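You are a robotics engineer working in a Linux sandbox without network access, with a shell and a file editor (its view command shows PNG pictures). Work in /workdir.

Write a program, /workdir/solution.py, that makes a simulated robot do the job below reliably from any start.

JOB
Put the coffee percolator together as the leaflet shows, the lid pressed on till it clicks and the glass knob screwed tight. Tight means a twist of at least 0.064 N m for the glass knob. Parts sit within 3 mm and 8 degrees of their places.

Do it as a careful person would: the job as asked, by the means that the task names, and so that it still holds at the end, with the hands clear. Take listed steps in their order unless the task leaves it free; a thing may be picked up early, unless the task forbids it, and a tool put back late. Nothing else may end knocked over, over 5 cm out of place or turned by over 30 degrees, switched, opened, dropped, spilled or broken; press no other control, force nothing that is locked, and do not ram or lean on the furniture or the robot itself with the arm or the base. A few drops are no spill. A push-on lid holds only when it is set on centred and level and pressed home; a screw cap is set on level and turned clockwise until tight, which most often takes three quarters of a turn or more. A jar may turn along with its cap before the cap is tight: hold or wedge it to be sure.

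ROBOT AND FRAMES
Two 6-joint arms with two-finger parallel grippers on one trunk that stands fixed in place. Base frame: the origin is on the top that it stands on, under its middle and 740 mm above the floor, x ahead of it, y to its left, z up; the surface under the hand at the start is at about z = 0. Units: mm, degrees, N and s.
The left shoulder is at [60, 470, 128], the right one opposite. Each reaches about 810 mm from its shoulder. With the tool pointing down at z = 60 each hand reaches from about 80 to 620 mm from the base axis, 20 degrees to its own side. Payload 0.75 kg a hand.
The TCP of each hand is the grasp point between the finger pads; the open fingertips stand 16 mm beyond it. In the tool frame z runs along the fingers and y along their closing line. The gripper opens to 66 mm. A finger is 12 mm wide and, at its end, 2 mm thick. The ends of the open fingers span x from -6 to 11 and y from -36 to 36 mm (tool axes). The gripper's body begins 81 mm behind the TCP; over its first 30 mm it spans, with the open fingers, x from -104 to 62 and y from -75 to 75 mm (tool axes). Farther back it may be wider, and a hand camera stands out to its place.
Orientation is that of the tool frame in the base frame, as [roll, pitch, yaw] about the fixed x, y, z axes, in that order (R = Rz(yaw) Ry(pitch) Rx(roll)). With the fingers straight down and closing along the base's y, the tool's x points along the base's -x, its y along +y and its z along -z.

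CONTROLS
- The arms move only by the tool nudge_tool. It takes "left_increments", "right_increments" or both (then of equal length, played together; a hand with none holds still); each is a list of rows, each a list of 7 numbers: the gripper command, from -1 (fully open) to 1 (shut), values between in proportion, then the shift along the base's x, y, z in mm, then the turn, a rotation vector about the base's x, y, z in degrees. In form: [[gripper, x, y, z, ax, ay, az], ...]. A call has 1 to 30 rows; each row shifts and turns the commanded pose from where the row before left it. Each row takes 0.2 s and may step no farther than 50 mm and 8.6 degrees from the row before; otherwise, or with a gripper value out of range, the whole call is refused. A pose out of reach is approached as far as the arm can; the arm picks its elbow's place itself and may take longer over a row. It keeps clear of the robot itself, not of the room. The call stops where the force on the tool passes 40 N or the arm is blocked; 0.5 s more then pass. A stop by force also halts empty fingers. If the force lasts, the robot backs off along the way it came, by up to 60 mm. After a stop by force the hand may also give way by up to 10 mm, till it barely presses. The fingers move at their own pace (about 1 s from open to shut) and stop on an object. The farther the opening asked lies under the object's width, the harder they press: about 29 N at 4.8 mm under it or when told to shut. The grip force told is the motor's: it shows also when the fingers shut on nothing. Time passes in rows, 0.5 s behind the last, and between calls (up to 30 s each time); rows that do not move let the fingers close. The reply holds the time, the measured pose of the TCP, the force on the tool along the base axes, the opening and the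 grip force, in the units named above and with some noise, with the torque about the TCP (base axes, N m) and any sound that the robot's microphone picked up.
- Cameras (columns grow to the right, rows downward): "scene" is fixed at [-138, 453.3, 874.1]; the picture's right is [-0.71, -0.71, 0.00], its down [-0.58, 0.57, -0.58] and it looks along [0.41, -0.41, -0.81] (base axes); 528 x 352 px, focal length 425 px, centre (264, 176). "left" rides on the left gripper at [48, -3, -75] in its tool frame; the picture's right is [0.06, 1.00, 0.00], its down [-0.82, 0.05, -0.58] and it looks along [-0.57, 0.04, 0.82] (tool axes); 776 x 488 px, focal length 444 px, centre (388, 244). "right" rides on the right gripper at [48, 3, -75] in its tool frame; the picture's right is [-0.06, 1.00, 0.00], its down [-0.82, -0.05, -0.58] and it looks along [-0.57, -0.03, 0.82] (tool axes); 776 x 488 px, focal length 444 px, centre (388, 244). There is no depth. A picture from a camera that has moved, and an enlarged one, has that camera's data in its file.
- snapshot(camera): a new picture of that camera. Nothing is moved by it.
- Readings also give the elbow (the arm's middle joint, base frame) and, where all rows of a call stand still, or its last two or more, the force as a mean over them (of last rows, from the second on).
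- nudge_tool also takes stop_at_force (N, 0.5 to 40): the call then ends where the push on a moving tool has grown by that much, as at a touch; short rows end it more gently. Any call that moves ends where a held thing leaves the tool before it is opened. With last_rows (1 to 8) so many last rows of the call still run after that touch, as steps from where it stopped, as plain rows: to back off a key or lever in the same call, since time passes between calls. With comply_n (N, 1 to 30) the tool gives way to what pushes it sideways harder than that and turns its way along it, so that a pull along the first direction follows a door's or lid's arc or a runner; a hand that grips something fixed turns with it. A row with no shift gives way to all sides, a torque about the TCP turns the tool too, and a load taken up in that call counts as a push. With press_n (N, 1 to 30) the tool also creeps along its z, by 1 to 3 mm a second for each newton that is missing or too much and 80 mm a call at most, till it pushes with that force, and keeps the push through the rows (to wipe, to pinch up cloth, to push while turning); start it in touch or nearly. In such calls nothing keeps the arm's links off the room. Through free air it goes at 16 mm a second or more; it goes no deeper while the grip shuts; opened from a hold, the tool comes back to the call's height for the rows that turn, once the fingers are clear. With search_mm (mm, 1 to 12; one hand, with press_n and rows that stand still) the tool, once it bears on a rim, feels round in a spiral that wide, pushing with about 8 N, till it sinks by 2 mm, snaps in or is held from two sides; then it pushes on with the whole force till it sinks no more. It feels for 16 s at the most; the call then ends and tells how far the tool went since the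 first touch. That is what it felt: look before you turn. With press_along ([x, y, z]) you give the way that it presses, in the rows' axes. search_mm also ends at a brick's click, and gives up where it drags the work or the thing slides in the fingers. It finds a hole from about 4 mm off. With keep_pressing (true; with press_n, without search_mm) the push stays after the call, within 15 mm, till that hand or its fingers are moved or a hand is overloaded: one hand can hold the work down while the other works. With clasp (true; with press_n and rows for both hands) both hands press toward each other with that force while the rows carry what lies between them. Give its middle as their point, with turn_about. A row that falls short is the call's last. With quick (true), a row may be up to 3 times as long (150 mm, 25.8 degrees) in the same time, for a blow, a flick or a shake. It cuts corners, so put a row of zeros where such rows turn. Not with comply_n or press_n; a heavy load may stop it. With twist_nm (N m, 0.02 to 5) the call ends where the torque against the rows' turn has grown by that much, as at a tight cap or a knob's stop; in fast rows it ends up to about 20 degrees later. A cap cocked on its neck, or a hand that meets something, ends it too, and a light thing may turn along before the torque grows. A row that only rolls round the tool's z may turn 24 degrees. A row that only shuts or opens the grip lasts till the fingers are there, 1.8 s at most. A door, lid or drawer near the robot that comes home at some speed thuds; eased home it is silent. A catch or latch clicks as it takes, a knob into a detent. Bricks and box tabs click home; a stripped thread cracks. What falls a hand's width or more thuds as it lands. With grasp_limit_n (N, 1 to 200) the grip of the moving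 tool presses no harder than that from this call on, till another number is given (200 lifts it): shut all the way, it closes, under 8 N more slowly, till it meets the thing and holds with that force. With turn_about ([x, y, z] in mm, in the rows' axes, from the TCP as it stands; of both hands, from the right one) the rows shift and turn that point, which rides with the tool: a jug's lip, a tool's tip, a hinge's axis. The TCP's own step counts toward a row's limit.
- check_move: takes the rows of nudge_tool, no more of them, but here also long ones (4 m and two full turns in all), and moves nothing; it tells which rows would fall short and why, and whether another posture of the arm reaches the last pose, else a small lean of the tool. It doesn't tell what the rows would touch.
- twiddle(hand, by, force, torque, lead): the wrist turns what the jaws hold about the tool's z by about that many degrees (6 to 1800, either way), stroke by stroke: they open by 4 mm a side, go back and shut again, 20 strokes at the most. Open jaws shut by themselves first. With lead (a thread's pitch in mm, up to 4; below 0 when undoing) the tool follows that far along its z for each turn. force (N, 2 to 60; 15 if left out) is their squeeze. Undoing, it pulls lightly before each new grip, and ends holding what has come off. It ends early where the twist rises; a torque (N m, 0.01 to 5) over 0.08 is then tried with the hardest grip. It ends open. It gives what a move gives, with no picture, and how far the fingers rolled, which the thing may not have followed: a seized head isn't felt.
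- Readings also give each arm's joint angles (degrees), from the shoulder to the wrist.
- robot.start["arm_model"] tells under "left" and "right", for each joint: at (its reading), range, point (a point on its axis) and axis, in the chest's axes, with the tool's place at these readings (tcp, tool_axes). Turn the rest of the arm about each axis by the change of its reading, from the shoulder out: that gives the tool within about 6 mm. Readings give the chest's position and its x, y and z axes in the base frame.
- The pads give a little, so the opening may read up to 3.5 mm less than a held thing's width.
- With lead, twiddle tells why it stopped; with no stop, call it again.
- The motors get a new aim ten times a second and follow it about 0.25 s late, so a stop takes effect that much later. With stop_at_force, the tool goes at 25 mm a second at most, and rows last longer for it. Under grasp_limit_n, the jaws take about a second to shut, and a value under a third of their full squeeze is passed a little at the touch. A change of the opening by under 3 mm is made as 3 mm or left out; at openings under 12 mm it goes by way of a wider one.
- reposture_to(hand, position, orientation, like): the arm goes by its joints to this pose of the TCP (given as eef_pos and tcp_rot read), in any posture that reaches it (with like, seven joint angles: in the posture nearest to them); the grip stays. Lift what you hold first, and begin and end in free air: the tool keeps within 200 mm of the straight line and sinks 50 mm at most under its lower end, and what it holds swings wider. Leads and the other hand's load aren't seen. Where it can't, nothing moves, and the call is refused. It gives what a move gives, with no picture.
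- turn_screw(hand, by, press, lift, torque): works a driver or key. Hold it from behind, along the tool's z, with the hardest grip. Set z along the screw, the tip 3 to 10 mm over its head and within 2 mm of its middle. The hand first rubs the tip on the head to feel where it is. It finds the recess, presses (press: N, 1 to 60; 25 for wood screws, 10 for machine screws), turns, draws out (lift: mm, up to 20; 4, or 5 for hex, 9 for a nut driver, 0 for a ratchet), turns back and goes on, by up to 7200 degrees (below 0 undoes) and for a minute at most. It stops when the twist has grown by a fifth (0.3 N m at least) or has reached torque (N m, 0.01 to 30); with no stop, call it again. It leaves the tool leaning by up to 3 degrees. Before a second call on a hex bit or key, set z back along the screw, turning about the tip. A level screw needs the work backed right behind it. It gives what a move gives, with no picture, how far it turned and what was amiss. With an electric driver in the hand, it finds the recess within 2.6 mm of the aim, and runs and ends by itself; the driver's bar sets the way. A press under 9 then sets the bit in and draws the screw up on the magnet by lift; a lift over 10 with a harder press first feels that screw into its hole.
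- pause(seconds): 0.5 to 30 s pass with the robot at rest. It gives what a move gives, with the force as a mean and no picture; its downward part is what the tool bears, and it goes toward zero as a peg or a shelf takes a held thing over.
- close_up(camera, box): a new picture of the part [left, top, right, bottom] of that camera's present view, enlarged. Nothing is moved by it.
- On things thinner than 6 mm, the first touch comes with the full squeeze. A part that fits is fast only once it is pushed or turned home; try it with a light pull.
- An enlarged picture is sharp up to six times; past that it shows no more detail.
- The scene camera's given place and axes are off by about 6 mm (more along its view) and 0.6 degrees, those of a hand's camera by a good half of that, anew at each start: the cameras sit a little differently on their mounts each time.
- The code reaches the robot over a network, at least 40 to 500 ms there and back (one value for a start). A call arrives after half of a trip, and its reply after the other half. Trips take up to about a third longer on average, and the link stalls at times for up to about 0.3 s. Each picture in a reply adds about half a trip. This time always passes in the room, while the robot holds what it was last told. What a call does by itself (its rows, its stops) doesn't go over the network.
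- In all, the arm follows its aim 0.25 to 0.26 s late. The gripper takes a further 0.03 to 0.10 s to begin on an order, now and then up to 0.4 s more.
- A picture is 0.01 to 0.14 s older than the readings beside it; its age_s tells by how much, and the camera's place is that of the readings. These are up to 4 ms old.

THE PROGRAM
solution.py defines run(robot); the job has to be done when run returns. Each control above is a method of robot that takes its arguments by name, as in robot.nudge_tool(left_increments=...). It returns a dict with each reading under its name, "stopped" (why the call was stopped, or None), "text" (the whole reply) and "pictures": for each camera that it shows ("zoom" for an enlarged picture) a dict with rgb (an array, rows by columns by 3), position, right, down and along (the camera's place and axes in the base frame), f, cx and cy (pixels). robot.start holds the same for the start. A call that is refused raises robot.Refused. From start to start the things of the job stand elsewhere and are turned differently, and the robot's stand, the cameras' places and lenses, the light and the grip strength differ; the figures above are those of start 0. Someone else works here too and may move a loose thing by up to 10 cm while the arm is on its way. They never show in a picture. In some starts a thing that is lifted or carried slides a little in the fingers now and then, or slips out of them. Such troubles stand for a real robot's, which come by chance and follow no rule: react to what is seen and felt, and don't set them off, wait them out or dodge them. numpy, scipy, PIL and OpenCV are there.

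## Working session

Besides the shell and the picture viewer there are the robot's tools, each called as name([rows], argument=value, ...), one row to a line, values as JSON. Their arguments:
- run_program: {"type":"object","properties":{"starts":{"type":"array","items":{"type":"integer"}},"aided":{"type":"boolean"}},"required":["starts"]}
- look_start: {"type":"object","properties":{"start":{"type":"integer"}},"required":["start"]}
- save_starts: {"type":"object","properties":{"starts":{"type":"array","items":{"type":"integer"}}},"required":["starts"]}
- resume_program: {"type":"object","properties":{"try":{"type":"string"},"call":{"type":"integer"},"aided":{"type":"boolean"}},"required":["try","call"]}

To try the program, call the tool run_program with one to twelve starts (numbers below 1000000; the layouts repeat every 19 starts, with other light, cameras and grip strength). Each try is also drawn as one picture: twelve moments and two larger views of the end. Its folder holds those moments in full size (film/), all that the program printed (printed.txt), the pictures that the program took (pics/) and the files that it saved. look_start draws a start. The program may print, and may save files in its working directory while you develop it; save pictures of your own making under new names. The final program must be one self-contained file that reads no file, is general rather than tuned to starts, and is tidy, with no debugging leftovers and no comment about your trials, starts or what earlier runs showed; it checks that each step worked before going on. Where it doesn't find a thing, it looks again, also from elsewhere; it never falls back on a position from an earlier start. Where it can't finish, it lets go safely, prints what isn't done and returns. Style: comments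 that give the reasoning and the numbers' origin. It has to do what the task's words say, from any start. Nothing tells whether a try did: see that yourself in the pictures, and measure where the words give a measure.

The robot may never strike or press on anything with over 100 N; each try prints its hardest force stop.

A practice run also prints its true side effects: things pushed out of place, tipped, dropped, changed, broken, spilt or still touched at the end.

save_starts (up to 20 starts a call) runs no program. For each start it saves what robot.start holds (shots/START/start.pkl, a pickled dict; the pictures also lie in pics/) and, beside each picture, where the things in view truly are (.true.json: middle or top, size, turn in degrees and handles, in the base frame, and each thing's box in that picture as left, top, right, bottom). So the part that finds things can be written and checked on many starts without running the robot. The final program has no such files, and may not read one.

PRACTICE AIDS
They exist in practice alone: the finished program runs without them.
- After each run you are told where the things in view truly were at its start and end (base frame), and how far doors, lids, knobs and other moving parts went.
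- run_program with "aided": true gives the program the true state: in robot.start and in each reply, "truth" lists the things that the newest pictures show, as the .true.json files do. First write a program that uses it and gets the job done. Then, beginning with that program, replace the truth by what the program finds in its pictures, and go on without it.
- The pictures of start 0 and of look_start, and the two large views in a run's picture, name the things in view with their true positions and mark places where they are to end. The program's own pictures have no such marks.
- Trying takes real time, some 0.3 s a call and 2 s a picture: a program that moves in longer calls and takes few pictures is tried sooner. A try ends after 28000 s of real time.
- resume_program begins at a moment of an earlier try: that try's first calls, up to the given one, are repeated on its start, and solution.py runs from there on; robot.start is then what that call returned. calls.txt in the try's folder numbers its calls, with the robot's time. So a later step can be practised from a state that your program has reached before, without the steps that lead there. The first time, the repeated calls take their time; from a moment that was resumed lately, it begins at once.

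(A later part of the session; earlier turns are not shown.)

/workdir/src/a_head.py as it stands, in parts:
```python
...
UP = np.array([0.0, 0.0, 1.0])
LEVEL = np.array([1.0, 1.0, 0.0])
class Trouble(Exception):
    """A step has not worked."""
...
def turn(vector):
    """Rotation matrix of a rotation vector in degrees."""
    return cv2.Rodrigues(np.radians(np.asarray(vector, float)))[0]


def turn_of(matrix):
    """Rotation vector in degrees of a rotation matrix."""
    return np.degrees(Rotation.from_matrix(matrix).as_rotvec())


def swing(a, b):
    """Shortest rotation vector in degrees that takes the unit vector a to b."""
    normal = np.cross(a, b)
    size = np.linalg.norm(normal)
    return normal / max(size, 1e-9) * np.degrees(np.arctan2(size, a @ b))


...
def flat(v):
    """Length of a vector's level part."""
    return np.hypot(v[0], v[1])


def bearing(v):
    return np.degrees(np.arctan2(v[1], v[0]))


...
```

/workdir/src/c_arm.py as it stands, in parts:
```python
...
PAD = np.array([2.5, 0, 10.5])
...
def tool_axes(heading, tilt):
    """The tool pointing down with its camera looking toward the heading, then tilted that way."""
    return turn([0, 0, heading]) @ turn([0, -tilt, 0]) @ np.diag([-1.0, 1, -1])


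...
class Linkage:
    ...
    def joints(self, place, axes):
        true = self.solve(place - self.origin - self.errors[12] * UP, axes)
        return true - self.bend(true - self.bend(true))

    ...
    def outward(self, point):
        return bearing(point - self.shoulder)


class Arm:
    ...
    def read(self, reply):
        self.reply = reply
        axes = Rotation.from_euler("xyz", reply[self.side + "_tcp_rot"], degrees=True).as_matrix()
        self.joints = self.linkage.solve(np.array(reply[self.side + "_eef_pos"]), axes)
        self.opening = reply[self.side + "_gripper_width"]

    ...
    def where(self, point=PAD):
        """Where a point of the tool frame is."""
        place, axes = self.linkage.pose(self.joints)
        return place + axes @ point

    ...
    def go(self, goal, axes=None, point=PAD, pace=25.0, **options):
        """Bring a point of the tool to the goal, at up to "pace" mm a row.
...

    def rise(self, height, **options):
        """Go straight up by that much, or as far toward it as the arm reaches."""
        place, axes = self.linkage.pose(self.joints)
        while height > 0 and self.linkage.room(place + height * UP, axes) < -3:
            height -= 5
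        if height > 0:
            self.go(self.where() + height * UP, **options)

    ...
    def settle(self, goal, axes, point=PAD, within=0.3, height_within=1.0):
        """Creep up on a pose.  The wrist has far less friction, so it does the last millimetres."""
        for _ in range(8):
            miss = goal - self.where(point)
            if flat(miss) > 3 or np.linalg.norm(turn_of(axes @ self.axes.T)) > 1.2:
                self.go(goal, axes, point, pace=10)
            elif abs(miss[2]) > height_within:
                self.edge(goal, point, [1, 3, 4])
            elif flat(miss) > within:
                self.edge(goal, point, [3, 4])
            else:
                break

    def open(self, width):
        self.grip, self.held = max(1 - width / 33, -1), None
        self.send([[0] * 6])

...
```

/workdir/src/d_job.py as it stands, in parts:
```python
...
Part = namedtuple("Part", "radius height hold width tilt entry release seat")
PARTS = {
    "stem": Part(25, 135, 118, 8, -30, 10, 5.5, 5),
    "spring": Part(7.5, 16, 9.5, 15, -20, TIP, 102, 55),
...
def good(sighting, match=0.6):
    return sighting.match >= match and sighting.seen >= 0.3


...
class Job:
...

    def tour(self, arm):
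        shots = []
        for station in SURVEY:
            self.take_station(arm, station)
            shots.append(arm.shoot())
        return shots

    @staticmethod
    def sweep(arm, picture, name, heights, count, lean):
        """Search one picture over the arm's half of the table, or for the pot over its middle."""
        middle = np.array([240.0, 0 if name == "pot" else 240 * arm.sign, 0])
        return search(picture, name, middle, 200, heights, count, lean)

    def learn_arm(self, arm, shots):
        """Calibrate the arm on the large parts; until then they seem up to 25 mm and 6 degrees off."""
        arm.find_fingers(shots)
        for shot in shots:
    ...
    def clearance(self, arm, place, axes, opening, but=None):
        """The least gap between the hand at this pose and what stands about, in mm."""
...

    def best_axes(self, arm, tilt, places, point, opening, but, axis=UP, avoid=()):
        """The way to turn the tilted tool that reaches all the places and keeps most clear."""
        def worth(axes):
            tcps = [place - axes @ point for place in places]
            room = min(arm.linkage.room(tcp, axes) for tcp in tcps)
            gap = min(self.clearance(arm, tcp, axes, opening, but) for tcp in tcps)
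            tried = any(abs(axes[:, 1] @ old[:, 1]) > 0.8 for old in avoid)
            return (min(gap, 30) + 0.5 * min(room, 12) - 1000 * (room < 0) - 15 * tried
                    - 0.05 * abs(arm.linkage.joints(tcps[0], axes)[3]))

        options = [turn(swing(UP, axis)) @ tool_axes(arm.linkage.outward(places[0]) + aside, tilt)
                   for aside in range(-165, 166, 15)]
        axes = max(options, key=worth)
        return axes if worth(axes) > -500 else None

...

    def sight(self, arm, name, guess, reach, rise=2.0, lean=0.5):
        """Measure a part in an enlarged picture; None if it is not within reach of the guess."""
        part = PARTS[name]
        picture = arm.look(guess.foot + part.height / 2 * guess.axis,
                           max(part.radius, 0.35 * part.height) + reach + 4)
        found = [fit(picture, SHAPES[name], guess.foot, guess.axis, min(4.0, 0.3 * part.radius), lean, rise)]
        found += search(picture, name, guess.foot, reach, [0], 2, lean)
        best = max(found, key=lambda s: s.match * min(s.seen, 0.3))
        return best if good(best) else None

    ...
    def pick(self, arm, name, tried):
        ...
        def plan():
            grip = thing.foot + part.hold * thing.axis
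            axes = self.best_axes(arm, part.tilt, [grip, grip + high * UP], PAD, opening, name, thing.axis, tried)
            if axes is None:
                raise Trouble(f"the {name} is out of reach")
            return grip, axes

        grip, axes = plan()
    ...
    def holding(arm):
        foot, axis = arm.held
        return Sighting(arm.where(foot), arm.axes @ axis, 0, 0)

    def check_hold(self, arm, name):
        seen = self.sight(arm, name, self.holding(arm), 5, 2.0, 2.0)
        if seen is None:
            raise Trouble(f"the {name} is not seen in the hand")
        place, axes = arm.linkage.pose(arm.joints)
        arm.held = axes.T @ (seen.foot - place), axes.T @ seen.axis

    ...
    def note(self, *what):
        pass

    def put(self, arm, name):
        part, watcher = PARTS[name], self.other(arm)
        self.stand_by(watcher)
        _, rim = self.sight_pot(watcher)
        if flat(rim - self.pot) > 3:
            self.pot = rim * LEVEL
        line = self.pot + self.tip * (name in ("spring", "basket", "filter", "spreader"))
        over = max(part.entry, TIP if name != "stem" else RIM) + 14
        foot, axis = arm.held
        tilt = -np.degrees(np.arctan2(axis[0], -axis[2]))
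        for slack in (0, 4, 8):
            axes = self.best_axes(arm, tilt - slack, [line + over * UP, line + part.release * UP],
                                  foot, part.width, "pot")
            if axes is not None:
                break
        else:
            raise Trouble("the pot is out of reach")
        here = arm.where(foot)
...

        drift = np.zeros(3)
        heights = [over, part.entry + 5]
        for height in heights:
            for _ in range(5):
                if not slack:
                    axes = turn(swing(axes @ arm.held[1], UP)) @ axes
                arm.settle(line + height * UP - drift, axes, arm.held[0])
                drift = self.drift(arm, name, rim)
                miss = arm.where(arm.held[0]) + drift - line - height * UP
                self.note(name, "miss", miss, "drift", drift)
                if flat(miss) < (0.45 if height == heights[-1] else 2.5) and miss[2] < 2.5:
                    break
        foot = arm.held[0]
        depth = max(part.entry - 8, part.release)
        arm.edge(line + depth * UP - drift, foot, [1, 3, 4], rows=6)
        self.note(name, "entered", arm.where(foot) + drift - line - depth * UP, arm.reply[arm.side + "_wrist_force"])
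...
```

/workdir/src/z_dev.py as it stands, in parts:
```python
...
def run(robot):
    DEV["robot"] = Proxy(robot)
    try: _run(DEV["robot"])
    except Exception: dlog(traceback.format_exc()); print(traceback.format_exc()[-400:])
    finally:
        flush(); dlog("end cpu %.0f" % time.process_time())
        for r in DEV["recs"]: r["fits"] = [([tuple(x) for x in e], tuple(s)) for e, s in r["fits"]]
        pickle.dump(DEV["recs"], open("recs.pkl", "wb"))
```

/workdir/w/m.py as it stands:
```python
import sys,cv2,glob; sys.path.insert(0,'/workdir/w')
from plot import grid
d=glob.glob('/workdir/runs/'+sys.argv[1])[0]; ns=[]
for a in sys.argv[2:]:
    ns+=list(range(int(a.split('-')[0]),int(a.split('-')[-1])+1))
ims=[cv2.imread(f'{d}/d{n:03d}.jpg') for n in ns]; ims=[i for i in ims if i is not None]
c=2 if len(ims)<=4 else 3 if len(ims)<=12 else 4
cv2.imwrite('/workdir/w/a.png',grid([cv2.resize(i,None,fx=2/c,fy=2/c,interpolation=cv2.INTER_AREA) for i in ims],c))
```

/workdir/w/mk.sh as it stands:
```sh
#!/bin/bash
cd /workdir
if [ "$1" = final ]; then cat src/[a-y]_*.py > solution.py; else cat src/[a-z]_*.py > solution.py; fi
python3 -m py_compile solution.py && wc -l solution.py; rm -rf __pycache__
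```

```bash
cd /workdir; cat runs/009_start3/log.txt | cut -c1-260 | head -70; python3 w/m.py 009_start3 1-12
```

```text
== survey  call 0 t 0.0 0.0 cpu 0
cal left 9 9 fssfsfspp [0.7 0.8 1.7 1.8 0.5 1.2 1.2 0.6 0.3] [-0.01  0.51 -3.45  0.08 -0.41  0.24 -0.69 -0.26 -0.15  0.    0.41 -0.01  0.08] [2.39 1.77 0.81]
votes pot [([175.0, 5.0, 0.0], 1.42, 2)]
cal left 12 12 fssfsfsppppp [0.7 0.9 1.7 2.2 0.6 1.2 1.3 0.3 0.4 0.5 0.4 1.8] [-0.02  0.29 -3.45  0.17 -0.26  0.24 -0.28 -0.23 -0.26 -0.05  0.46 -0.01  0.24] [2.39 1.77 0.81]
votes pot [([174.0, 5.0, 0.0], 2.17, 3)]
cal right 8 8 lbllblbp [0.9 1.7 0.7 0.5 1.5 0.6 1.6 0.4] [ 0.49 -0.09 -3.86 -3.04  0.17  0.44 -0.24  0.03 -0.09  0.15  0.04  0.   -0.14] [-3.52  2.04  2.1 ]
votes pot [([202.0, 2.0, 0.0], 0.81, 1)]
cal right 11 11 lbllblbpppp [0.7 1.6 0.8 0.8 1.5 0.8 1.6 0.6 0.5 0.5 1.6] [ 0.42 -0.2  -3.84 -2.95  0.01  0.46 -0.    0.03 -0.21  0.22  0.07  0.   -0.13] [-3.52  2.04  2.1 ]
votes pot [([202.0, 2.0, 0.0], 2.08, 3)]
votes lid [([230.0, -187.0, 4.0], 3.67, 4)]
votes spreader [([237.0, 289.0, 5.0], 3.73, 4), ([103.0, -173.0, 2.0], 0.28, 1)]
votes basket [([101.0, -179.0, 4.0], 2.27, 3)]
votes filter [([124.0, 262.0, 4.0], 2.99, 3)]
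votes stem [([286.0, 199.0, 3.0], 3.35, 4)]
votes knob [([154.0, -337.0, 1.0], 1.98, 3), ([271.0, -144.0, 2.0], 0.15, 1), ([293.0, -148.0, 2.0], 0.15, 1)]
votes spring [([139.0, 189.0, 1.0], 2.59, 3), ([458.0, 103.0, 2.0], 0.52, 1), ([457.0, 125.0, 2.0], 0.19, 1)]
== pick stem call 43 t 60.0 116.5 cpu 33
    sight stem (array([285.98, 198.82,   4.55]), array([-0.42, -0.59,  1.32]), array([ 0.06, -0.33]), 0.8) pad [286.77 200.95 187.78] w 65.9
      pic 1 l pick stem 0.80/1.00
    sight stem (array([285.81, 198.52,   4.54]), array([-0.17, -0.3 , -0.01]), array([ 0.1 , -0.34]), 0.74) pad [285.   197.62 164.4 ] w 65.9
      pic 2 l pick stem 0.74/1.00
    sight stem (array([285.53, 198.36,   4.53]), array([-0.28, -0.17, -0.  ]), array([ 0.23, -0.34]), 0.72) pad [286.44 198.04 122.68] w 34.0
      pic 3 l pick stem 0.72/1.00
    sight stem (array([286.87, 195.89,  71.55]), array([1.18, 0.29, 0.72]), array([ 0.35, -0.13]), 0.65) pad [287.59 195.53 189.41] w 6.5
      pic 4 l pick stem 0.65/0.31
== put stem call 61 t 155.4 116.5 cpu 34
      pic 5 r put stem 0.76/1.00
    sight stem (array([187.21,   2.25, 148.76]), array([ 0.2 , -0.28,  0.23]), array([0.2 , 0.28]), 0.66) pad [187.61   2.76 266.68] w 6.5
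      pic 6 l put stem 0.66/0.32
    stem left [-0.22  1.   -1.95] 0.0
      pic 7 l put stem 1.00/0.46
    stem miss [-0.75 -0.28 -1.69] drift [-0.21  1.   -1.46]
      pic 8 r put stem 0.77/0.57
Traceback (most recent call last):
  File "solution.py", line 1086, in run
    try: _run(DEV["robot"])
         ~~~~^^^^^^^^^^^^^^
  File "solution.py", line 1009, in run
    Job(robot).run()
    ~~~~~~~~~~~~~~^^
  File "solution.py", line 1002, in run
    self.put(arm, name)
    ~~~~~~~~^^^^^^^^^^^
  File "solution.py", line 1054, in g
    try: return f(self, *a, **k)
                ~^^^^^^^^^^^^^^^
  File "solution.py", line 954, in put
    arm.settle(line + height * UP - drift, axes, arm.held[0])
    ~~~~~~~~~~^^^^^^^^^^^^^^^^^^^^^^^^^^^^^^^^^^^^^^^^^^^^^^^
  File "solution.py", line 533, in settle
    self.edge(goal, point, [1, 3, 4])
    ~~~~~~~~~^^^^^^^^^^^^^^^^^^^^^^^^
  File "solution.py", line 524, in edge
    self.follow([self.joints + change * (k + 1) / rows for k in range(rows)], **options)
    ~~~~~~~~~~~^^^^^^^^^^^^^^^^^^^^^^^^^^^^^^^^^^^^^^^^^^^^^^^^^^^^^^^^^^^^^^^^^^^^^^^^^
  File "solution.py", line 457, in follow
    if self.send(rows, **options):
       ~~~~~~~~~^^^^^^^^^^^^^^^^^
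  File "solution.py", line 436, in send
    self.read(self.robot.nudge_tool(**{self.side + "_increments": rows}, **options))
              ~~~~~~~~~~~~~~~~~~~~~^^^^^^^^^^^^^^^^^^^^^^^^^^^^^^^^^^^^^^^^^^^^^^^^
  File "solution.py", line 1078, in f
    s.calls += 1; r = getattr(s.r, k)(**kw)
                      ~~~~~~~~~~~~~~~^^^^^^
Refused: row 1 steps farther than a row can; nothing moved[ WARN:0@0.020] global loadsave.cpp:275 findDecoder imread_('/workdir/runs/009_start3/d009.jpg'): can't open/read file: check file path/integrity
[ WARN:0@0.020] global loadsave.cpp:275 findDecoder imread_('/workdir/runs/009_start3/d010.jpg'): can't open/read file: check file path/integrity
[ WARN:0@0.020] global loadsave.cpp:275 findDecoder imread_('/workdir/runs/009_start3/d011.jpg'): can't open/read file: check file path/integrity
[ WARN:0@0.020] global loadsave.cpp:275 findDecoder imread_('/workdir/runs/009_start3/d012.jpg'): can't open/read file: check file path/integrity
```

View /workdir/w/a.png

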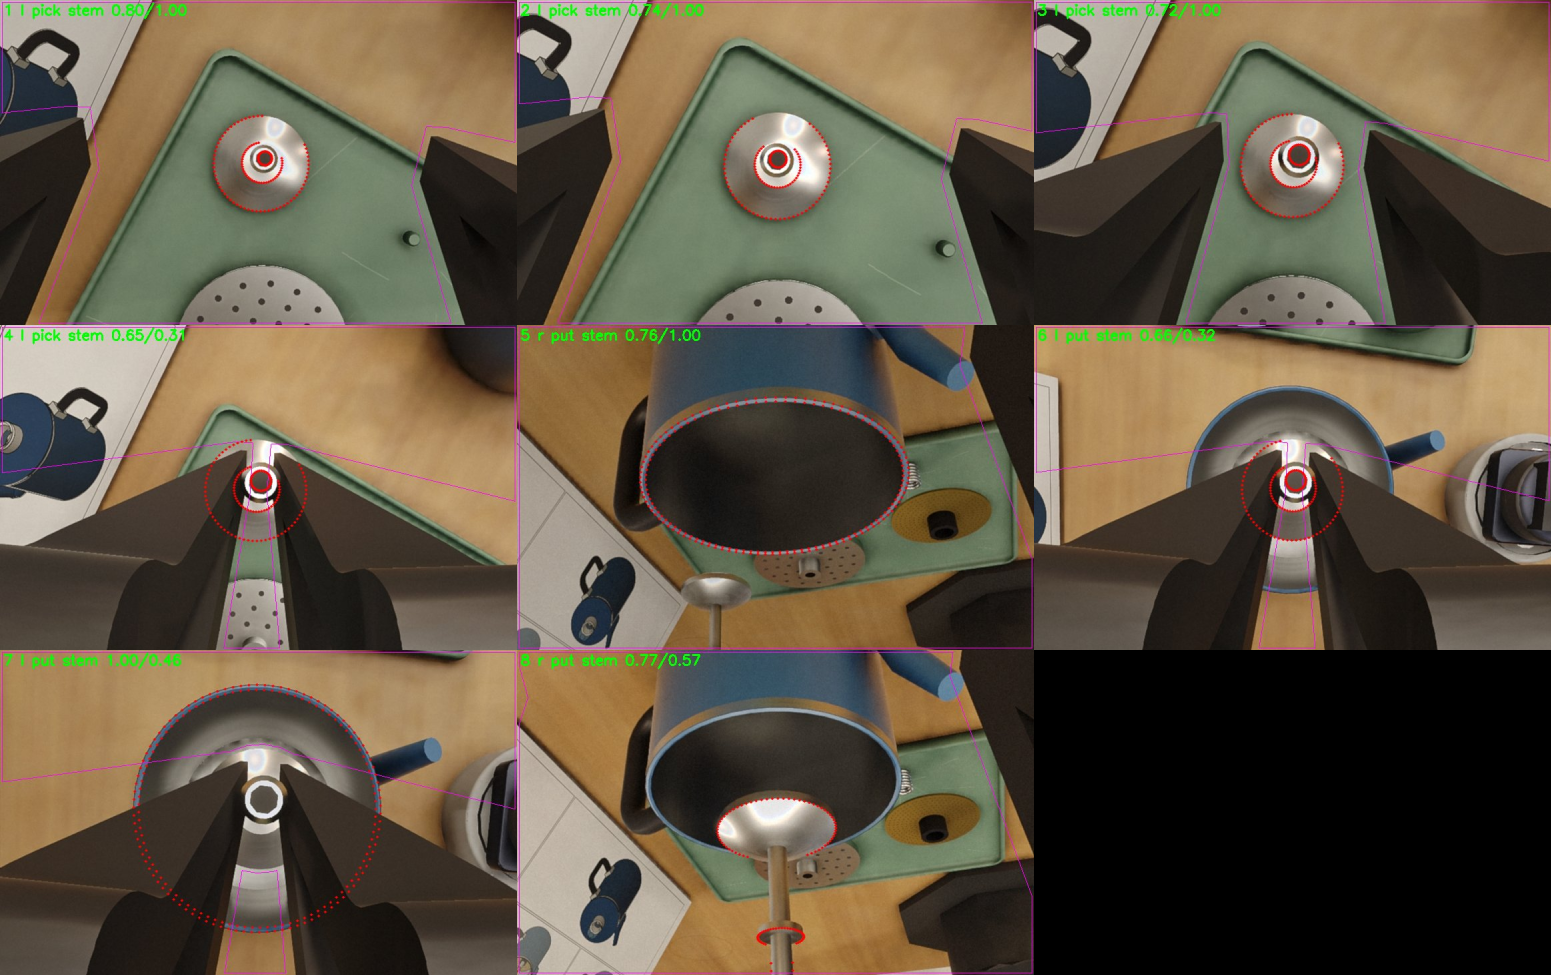

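```bash
cd /workdir; python3 - <<'E'
s=open('src/c_arm.py').read()
s=s.replace('''            if flat(miss) > 3 or np.linalg.norm(turn_of(axes @ self.axes.T)) > 1.2:''','''            if flat(miss) > 3 or abs(miss[2]) > 6 or np.linalg.norm(turn_of(axes @ self.axes.T)) > 1.2:''')
s=s.replace('''    def rise(self, height, **options):''','''    def leaning(self, goal, axes, point=PAD):
        """These axes, leant away from the shoulder by as little as brings the goal within reach."""
        hinge = turn([0, 0, self.linkage.outward(goal)]) @ [0, -1, 0]
        for degrees in range(15):
            leant = turn(degrees * hinge) @ axes
            if self.linkage.room(goal - leant @ point, leant) >= 0:
                return leant
        return axes

    def rise(self, height, **options):''')
open('src/c_arm.py','w').write(s)
s=open('src/d_job.py').read()
s=s.replace('''"stem": Part(25, 135, 118, 8, -30, 10, 5.5, 5),''','''"stem": Part(25, 135, 116, 8, -20, 10, 5.5, 5),''')
a=s.index('        tilt = -np.degrees(np.arctan2(axis[0], -axis[2]))'); b=s.index('                drift = self.drift(arm, name, rim)')
s=s[:a]+'''        # Stand the part upright, then choose how to turn it about the vertical.
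        level = turn(swing(arm.axes @ axis, UP)) @ arm.axes
        options = [turn([0, 0, arm.linkage.outward(line) + aside - bearing(level[:, 1]) + 90]) @ level
                   for aside in range(-165, 166, 15)]
        axes = max(options, key=lambda a: self.worth(arm, a, [line + part.entry * UP, line + part.release * UP],
                                                     foot, part.width, "pot"))
        here = arm.where(foot) * LEVEL + (over + 6) * UP
        arm.go(here, arm.leaning(here, turn([0, 0, arm.linkage.outward(here) - arm.linkage.outward(line)]) @ axes, foot), foot)
        arm.go(line + (over + 6) * UP, arm.leaning(line + (over + 6) * UP, axes, foot), foot)

        drift = np.zeros(3)
        heights = [over, part.entry + 5]
        for height in heights:
            for _ in range(5):
                axes = turn(swing(axes @ arm.held[1], UP)) @ axes
                goal = line + height * UP - drift
                arm.settle(goal, arm.leaning(goal, axes, arm.held[0]), arm.held[0])
'''+s[b:]
a=s.index('    def best_axes'); b=s.index('    @staticmethod\n    def watch')
s=s[:a]+'''    def worth(self, arm, axes, places, point, opening, but):
        """How well the tool, so turned, reaches all the places and keeps clear; below -500 not at all."""
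        tcps = [place - axes @ point for place in places]
        room = min(arm.linkage.room(tcp, axes) for tcp in tcps)
        gap = min(self.clearance(arm, tcp, axes, opening, but) for tcp in tcps)
        return (min(gap, 30) + 0.5 * min(room, 12) + (room < 0) * (10 * room - 1000)
                - 0.05 * abs(arm.linkage.joints(tcps[0], axes)[3]))

'''+s[b:]
s=s.replace('''            axes = self.best_axes(arm, part.tilt, [grip, grip + high * UP], PAD, opening, name, thing.axis, tried)
            if axes is None:
                raise Trouble(f"the {name} is out of reach")
            return grip, axes
''','''            options = [turn(swing(UP, thing.axis)) @ tool_axes(arm.linkage.outward(grip) + aside, part.tilt)
                       for aside in range(-165, 166, 15)]
            worths = [self.worth(arm, axes, [grip, grip + high * UP], PAD, opening, name)
                      - 15 * any(abs(axes[:, 1] @ old[:, 1]) > 0.8 for old in tried) for axes in options]
            if max(worths) < -500:
                raise Trouble(f"the {name} is out of reach")
            self.note("heading", np.argmax(worths) * 15 - 165, max(worths))
            return grip, options[np.argmax(worths)]
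''')
s=s.replace('''        seen = self.sight(arm, name, self.holding(arm), 5, 2.0, 2.0)''','''        seen = self.sight(arm, name, self.holding(arm), 5, 2.0, 2.0, 0.45)''')
s=s.replace('''    def sight(self, arm, name, guess, reach, rise=2.0, lean=0.5):''','''    def sight(self, arm, name, guess, reach, rise=2.0, lean=0.5, match=0.55):''')
s=s.replace('''        return best if good(best) else None''','''        return best if good(best, match) else None''')
s=s.replace("return sighting.match >= match and sighting.seen >= 0.3","return sighting.match >= match and sighting.seen >= 0.25")
open('src/d_job.py','w').write(s)
E
sed -i 's/ims=\[cv2.imread(f.{d}\/d{n:03d}.jpg.) for n in ns\]/import os; ims=[cv2.imread(f"{d}\/d{n:03d}.jpg") for n in ns if os.path.exists(f"{d}\/d{n:03d}.jpg")]/' w/m.py
sed -i 's/except Exception: dlog(traceback.format_exc()); print(traceback.format_exc()\[-400:\])/except Exception: dlog(traceback.format_exc()); print("CRASH", traceback.format_exc()[-150:])/' src/z_dev.py
w/mk.sh
```

```text
1095 solution.py
```

run_program(starts=[3])

```text
start 3: the program ran to its end; ended at 315 s after 222 calls; force stops 0; side effects: none; picture: runs/010_start3/film.png
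truly, at the start (base frame, mm): percolator pot middle [189.0, 12.0, 68.0], turned 23.0 degrees; pump stem middle [278.0, 207.0, 73.0], turned -90.0 degrees; coil spring middle [132.0, 195.0, 13.0], turned 25.0 degrees; coffee basket middle [98.0, -175.0, 26.0], turned -94.0 degrees; mesh filter middle [115.0, 267.0, 13.0], turned 171.0 degrees; water spreader middle [228.0, 295.0, 15.0], turned -90.0 degrees; percolator lid middle [228.0, -180.0, 21.0], turned -80.0 degrees; glass knob middle [154.0, -333.0, 16.0], turned 143.0 degrees; percolator leaflet middle [465.0, 143.0, 133.0], turned -87.0 degrees; pump tray middle [193.0, 257.0, 7.0], turned -90.0 degrees; basket tray middle [169.0, -212.0, 6.0], turned -94.0 degrees
truly, at the end (base frame, mm): percolator pot middle [189.0, 12.0, 68.0], turned 23.0 degrees; pump stem middle [182.0, 8.0, 72.0], turned -42.0 degrees; coil spring middle [183.0, 9.0, 64.0], turned 21.0 degrees; coffee basket middle [98.0, -175.0, 26.0], turned -94.0 degrees; mesh filter middle [114.0, 266.0, 13.0], turned 171.0 degrees; water spreader middle [227.0, 294.0, 15.0], turned -90.0 degrees; percolator lid middle [228.0, -180.0, 21.0], turned -80.0 degrees; glass knob middle [154.0, -333.0, 16.0], turned 143.0 degrees; basket tray middle [169.0, -212.0, 6.0], turned -94.0 degrees; pump tray middle [192.0, 256.0, 7.0], turned -90.0 degrees; percolator leaflet middle [465.0, 143.0, 133.0], turned -87.0 degrees
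CRASH ^
Refused: row 1 steps farther than a row can; nothing moved
```

```bash
cd /workdir; tail -n +16 runs/010_start3/log.txt | grep -v "  pic " | sed 's/array//g' | cut -c1-200 | head -120; ls runs/010_start3/d*.jpg | wc -l;  python3 w/m.py 010_start3 4-19
```

```text
votes spring [([139.0, 189.0, 1.0], 2.55, 3), ([457.0, 103.0, 2.0], 0.5, 1), ([461.0, 125.0, 3.0], 0.19, 1)]
== pick stem call 43 t 59.4 115.2 cpu 32
    heading -15 35.640293257143256
    sight stem (([285.63, 198.95,   4.6 ]), ([-0.93, -0.41,  1.42]), ([ 0.18, -0.49]), 0.75) pad [287.15 199.66 187.12] w 65.9
    sight stem (([285.8 , 198.85,   4.73]), ([ 0.17, -0.1 ,  0.13]), ([ 0.14, -0.49]), 0.74) pad [286.16 198.38 164.9 ] w 65.9
    sight stem (([285.45, 198.61,   4.63]), ([-0.34, -0.24, -0.09]), ([ 0.17, -0.46]), 0.71) pad [285.9  198.41 120.15] w 34.0
    sight stem (([285.39, 199.86,  68.14]), ([ 0.4 ,  0.74, -0.08]), ([ 0.25, -0.95]), 0.68) pad [285.65 198.66 183.58] w 6.5
== put stem call 59 t 144.1 115.2 cpu 32
    sight stem (([187.54,   3.29, 148.91]), ([-0.48,  0.05, -0.19]), ([-0.25,  0.97]), 0.75) pad [182.2   22.58 262.58] w 6.5
    stem left [ 0.19  0.18 -0.83] 0.0
    stem miss [-0.16  0.15 -0.74] drift [ 0.17  0.22 -0.64]
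    sight stem (([186.23,   4.86,  12.79]), ([-1.67,  2.51, -2.83]), ([ 0.03, -0.07]), 0.58) pad [182.7   20.25 129.29] w 6.5
    stem left [0.52 0.8  1.74] 0.0
    stem miss [-1.09  2.18 -0.81] drift [0.55 0.7  1.29]
    sight stem (([186.51,   4.28,  11.36]), ([-0.19,  1.66, -1.61]), ([0.18, 2.93]), 0.6) pad [183.42  17.95 129.65] w 6.5
    stem left [0.37 0.99 1.52] 0.0
    stem miss [-0.95  1.83 -2.53] drift [0.4  0.91 1.11]
    sight stem (([186.36,   4.22,  10.83]), ([-1.2 ,  1.2 , -2.57]), ([ 1.76, -1.66]), 0.57) pad [184.24  10.42 132.02] w 6.5
    stem left [0.48 0.99 1.72] 0.0
    stem miss [-0.99  1.79 -2.91] drift [0.52 0.93 1.27]
    sight stem (([186.36,   4.21,  10.88]), ([-0.52, -1.28, -2.23]), ([1.02, 0.1 ]), 0.58) pad [181.29  13.65 134.4 ] w 6.5
    stem left [0.35 0.98 1.6 ] 0.0
    stem miss [-1.11  1.76 -2.84] drift [0.4  0.91 1.18]
    sight stem (([186.1 ,   4.44,  11.28]), ([-1.51,  2.3 , -3.21]), ([ 0.34, -1.7 ]), 0.52) pad [181.86  12.97 137.82] w 6.5
    stem left [0.61 0.88 1.49] 0.0
    stem miss [-1.11  1.89 -2.63] drift [0.64 0.82 1.1 ]
    stem entered [ 1.36 -0.03 -0.89] [-1.3, 3.0, -0.4]
== inspect stem call 131 t 206.4 145.2 cpu 34
    tip [-0.26 -0.63  5.02] 1.0
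    sight stem (([187.92,   1.05,   2.45]), ([ 0.03, -1.8 , -3.01]), ([ 0.13, -0.22]), 0.79) pad [178.71  41.14 187.61] w 65.9
    stem seated (([ 0.03, -1.8 , -3.01]), np.float64(0.25804887326639514), np.float64(0.7857029338006821))
== pick spring call 137 t 226.8 145.2 cpu 34
    heading 165 35.17719449416742
    sight spring (([139.66, 188.98,   1.93]), ([0.56, 0.45, 0.73]), ([-0.04,  0.05]), 0.58) pad [139.75 190.1  161.63] w 65.9
    sight spring (([139.15, 188.99,   0.08]), ([-0.5 ,  0.01, -1.85]), ([-0.11, -0.07]), 0.66) pad [141.47 193.2   39.89] w 65.9
    sight spring (([138.81, 188.63,  -1.04]), ([-0.35, -0.36, -1.12]), ([-0.18, -0.11]), 0.69) pad [140.66 186.95  11.26] w 29.4
    sight spring (([135.3 , 182.16, 146.1 ]), ([ 0.79, -1.11,  1.39]), ([ 0.71, -0.88]), 0.65) pad [135.26 180.82 157.05] w 12.9
== put spring call 165 t 262.5 145.2 cpu 34
    sight spring (([186.37,   1.89, 156.47]), ([ 0.18, -0.03,  0.17]), ([0.35, 0.41]), 0.71) pad [186.27   0.82 167.1 ] w 12.9
    spring left [0.21 1.22 0.51] 0.0
    spring miss [-1.03  0.4   2.84] drift [0.2  1.23 0.36]
    sight spring (([187.8 ,   0.78, 154.77]), ([ 0.45, -0.1 ,  0.27]), ([-0.03,  0.18]), 0.66) pad [187.57  -0.35 165.23] w 12.9
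    spring left [-0.04  1.22  0.39] 0.0
    spring right [ -5.47 -13.86   3.35] 0.5580891738572541
    spring miss [-0.43  0.25 -7.09] drift [-0.63  2.21 -7.86]
    sight spring (([188.6 ,   0.32, 153.02]), ([ 0.49, -0.03,  0.08]), ([-0.22,  0.23]), 0.62) pad [188.21  -0.76 163.02] w 12.9
    spring left [0.08 1.19 0.65] 0.0
    spring right [-1.85 -4.55  2.17] 0.7462059412565953
    spring miss [ 0.93 -0.93  6.06] drift [-0.05  1.48 -1.95]
    sight spring (([188.45,  -0.14, 148.6 ]), ([ 0.17, -0.35, -0.07]), ([-0.1,  1.1]), 0.58) pad [188.13  -1.04 158.67] w 12.9
    spring left [0.13 1.41 0.49] 0.0
    spring right [ -4.68 -11.6    1.88] 0.39322474774024935
    spring miss [ 0.44 -0.52 -4.64] drift [-0.4   2.36 -8.23]
    sight spring (([188.35,   0.35, 153.16]), ([ 0.47, -0.17,  0.17]), ([ 0.23, -0.31]), 0.68) pad [188.04  -0.82 163.18] w 12.9
    spring left [-0.07  1.52  0.32] 0.0
    spring right [ -4.65 -11.28   1.32] 0.32222393021479445
    spring miss [ 0.2   0.27 -0.25] drift [-0.54  2.63 -8.42]
    spring entered [-1.56 -0.01 -1.39] [-0.8, 4.4, -0.8]
    spring down [-0.79  0.81 -0.68] [-0.2, 0.3, 1.6]
== inspect spring call 219 t 306.1 263.6 cpu 35
Traceback (most recent call last):
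  File "solution.py", line 1090, in run
    try: _run(DEV["robot"])
         ~~~~^^^^^^^^^^^^^^
  File "solution.py", line 1013, in run
    Job(robot).run()
    ~~~~~~~~~~~~~~^^
  File "solution.py", line 1007, in run
    self.inspect(arm, name)
    ~~~~~~~~~~~~^^^^^^^^^^^
  File "solution.py", line 1058, in g
    try: return f(self, *a, **k)
                ~^^^^^^^^^^^^^^^
  File "solution.py", line 987, in inspect
    self.watch(arm, self.pot + top * UP, ABOVE)
    ~~~~~~~~~~^^^^^^^^^^^^^^^^^^^^^^^^^^^^^^^^^
  File "solution.py", line 814, in watch
    arm.go(eye + axes @ (PAD - arm.mount[0]), axes)
    ~~~~~~^^^^^^^^^^^^^^^^^^^^^^^^^^^^^^^^^^^^^^^^^
  File "solution.py", line 502, in go
    self.follow([self.linkage.joints(*pose_at(s * s * (3 - 2 * s))) for s in shares], **options)
    ~~~~~~~~~~~^^^^^^^^^^^^^^^^^^^^^^^^^^^^^^^^^^^^^^^^^^^^^^^^^^^^^^^^^^^^^^^^^^^^^^^^^^^^^^^^^
  File "solution.py", line 457, in follow
    if self.send(rows, **options):
       ~~~~~~~~~^^^^^^^^^^^^^^^^^
  File "solution.py", line 436, in send
    self.read(self.robot.nudge_tool(**{self.side + "_increments": rows}, **options))
              ~~~~~~~~~~~~~~~~~~~~~^^^^^^^^^^^^^^^^^^^^^^^^^^^^^^^^^^^^^^^^^^^^^^^^
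  File "solution.py", line 1082, in f
    s.calls += 1; r = getattr(s.r, k)(**kw)
                      ~~~~~~~~~~~~~~~^^^^^^
Refused: row 1 steps farther than a row can; nothing moved

end cpu 35
45
```

View /workdir/w/a.png

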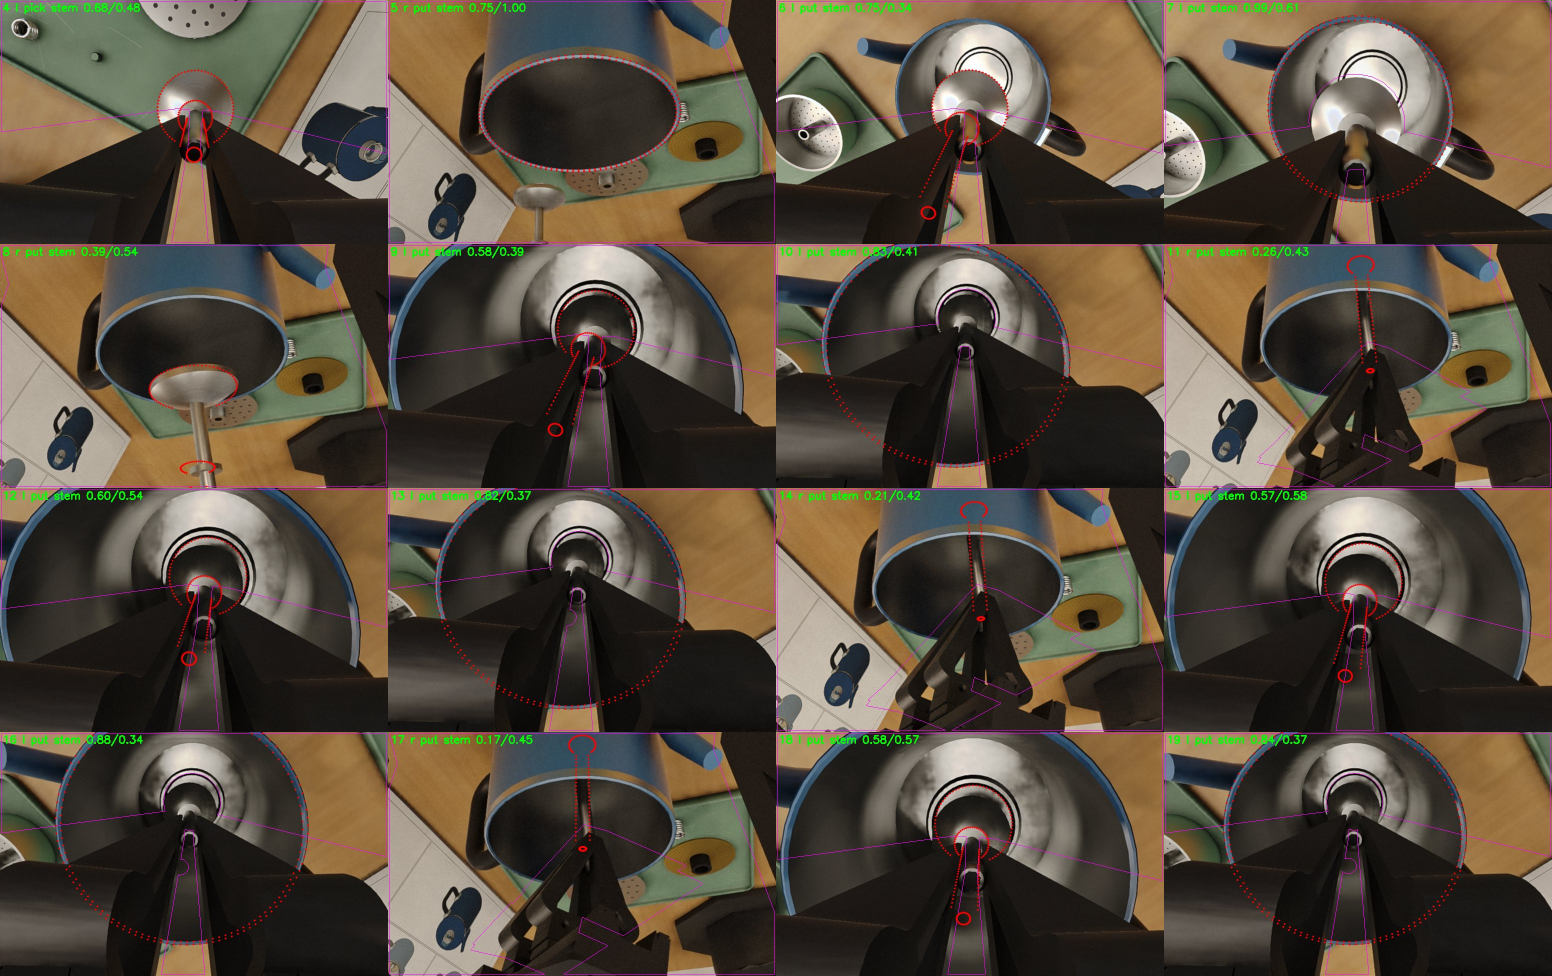

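```bash
cd /workdir; python3 w/m.py 010_start3 24-35
```

```text
(no output)
```

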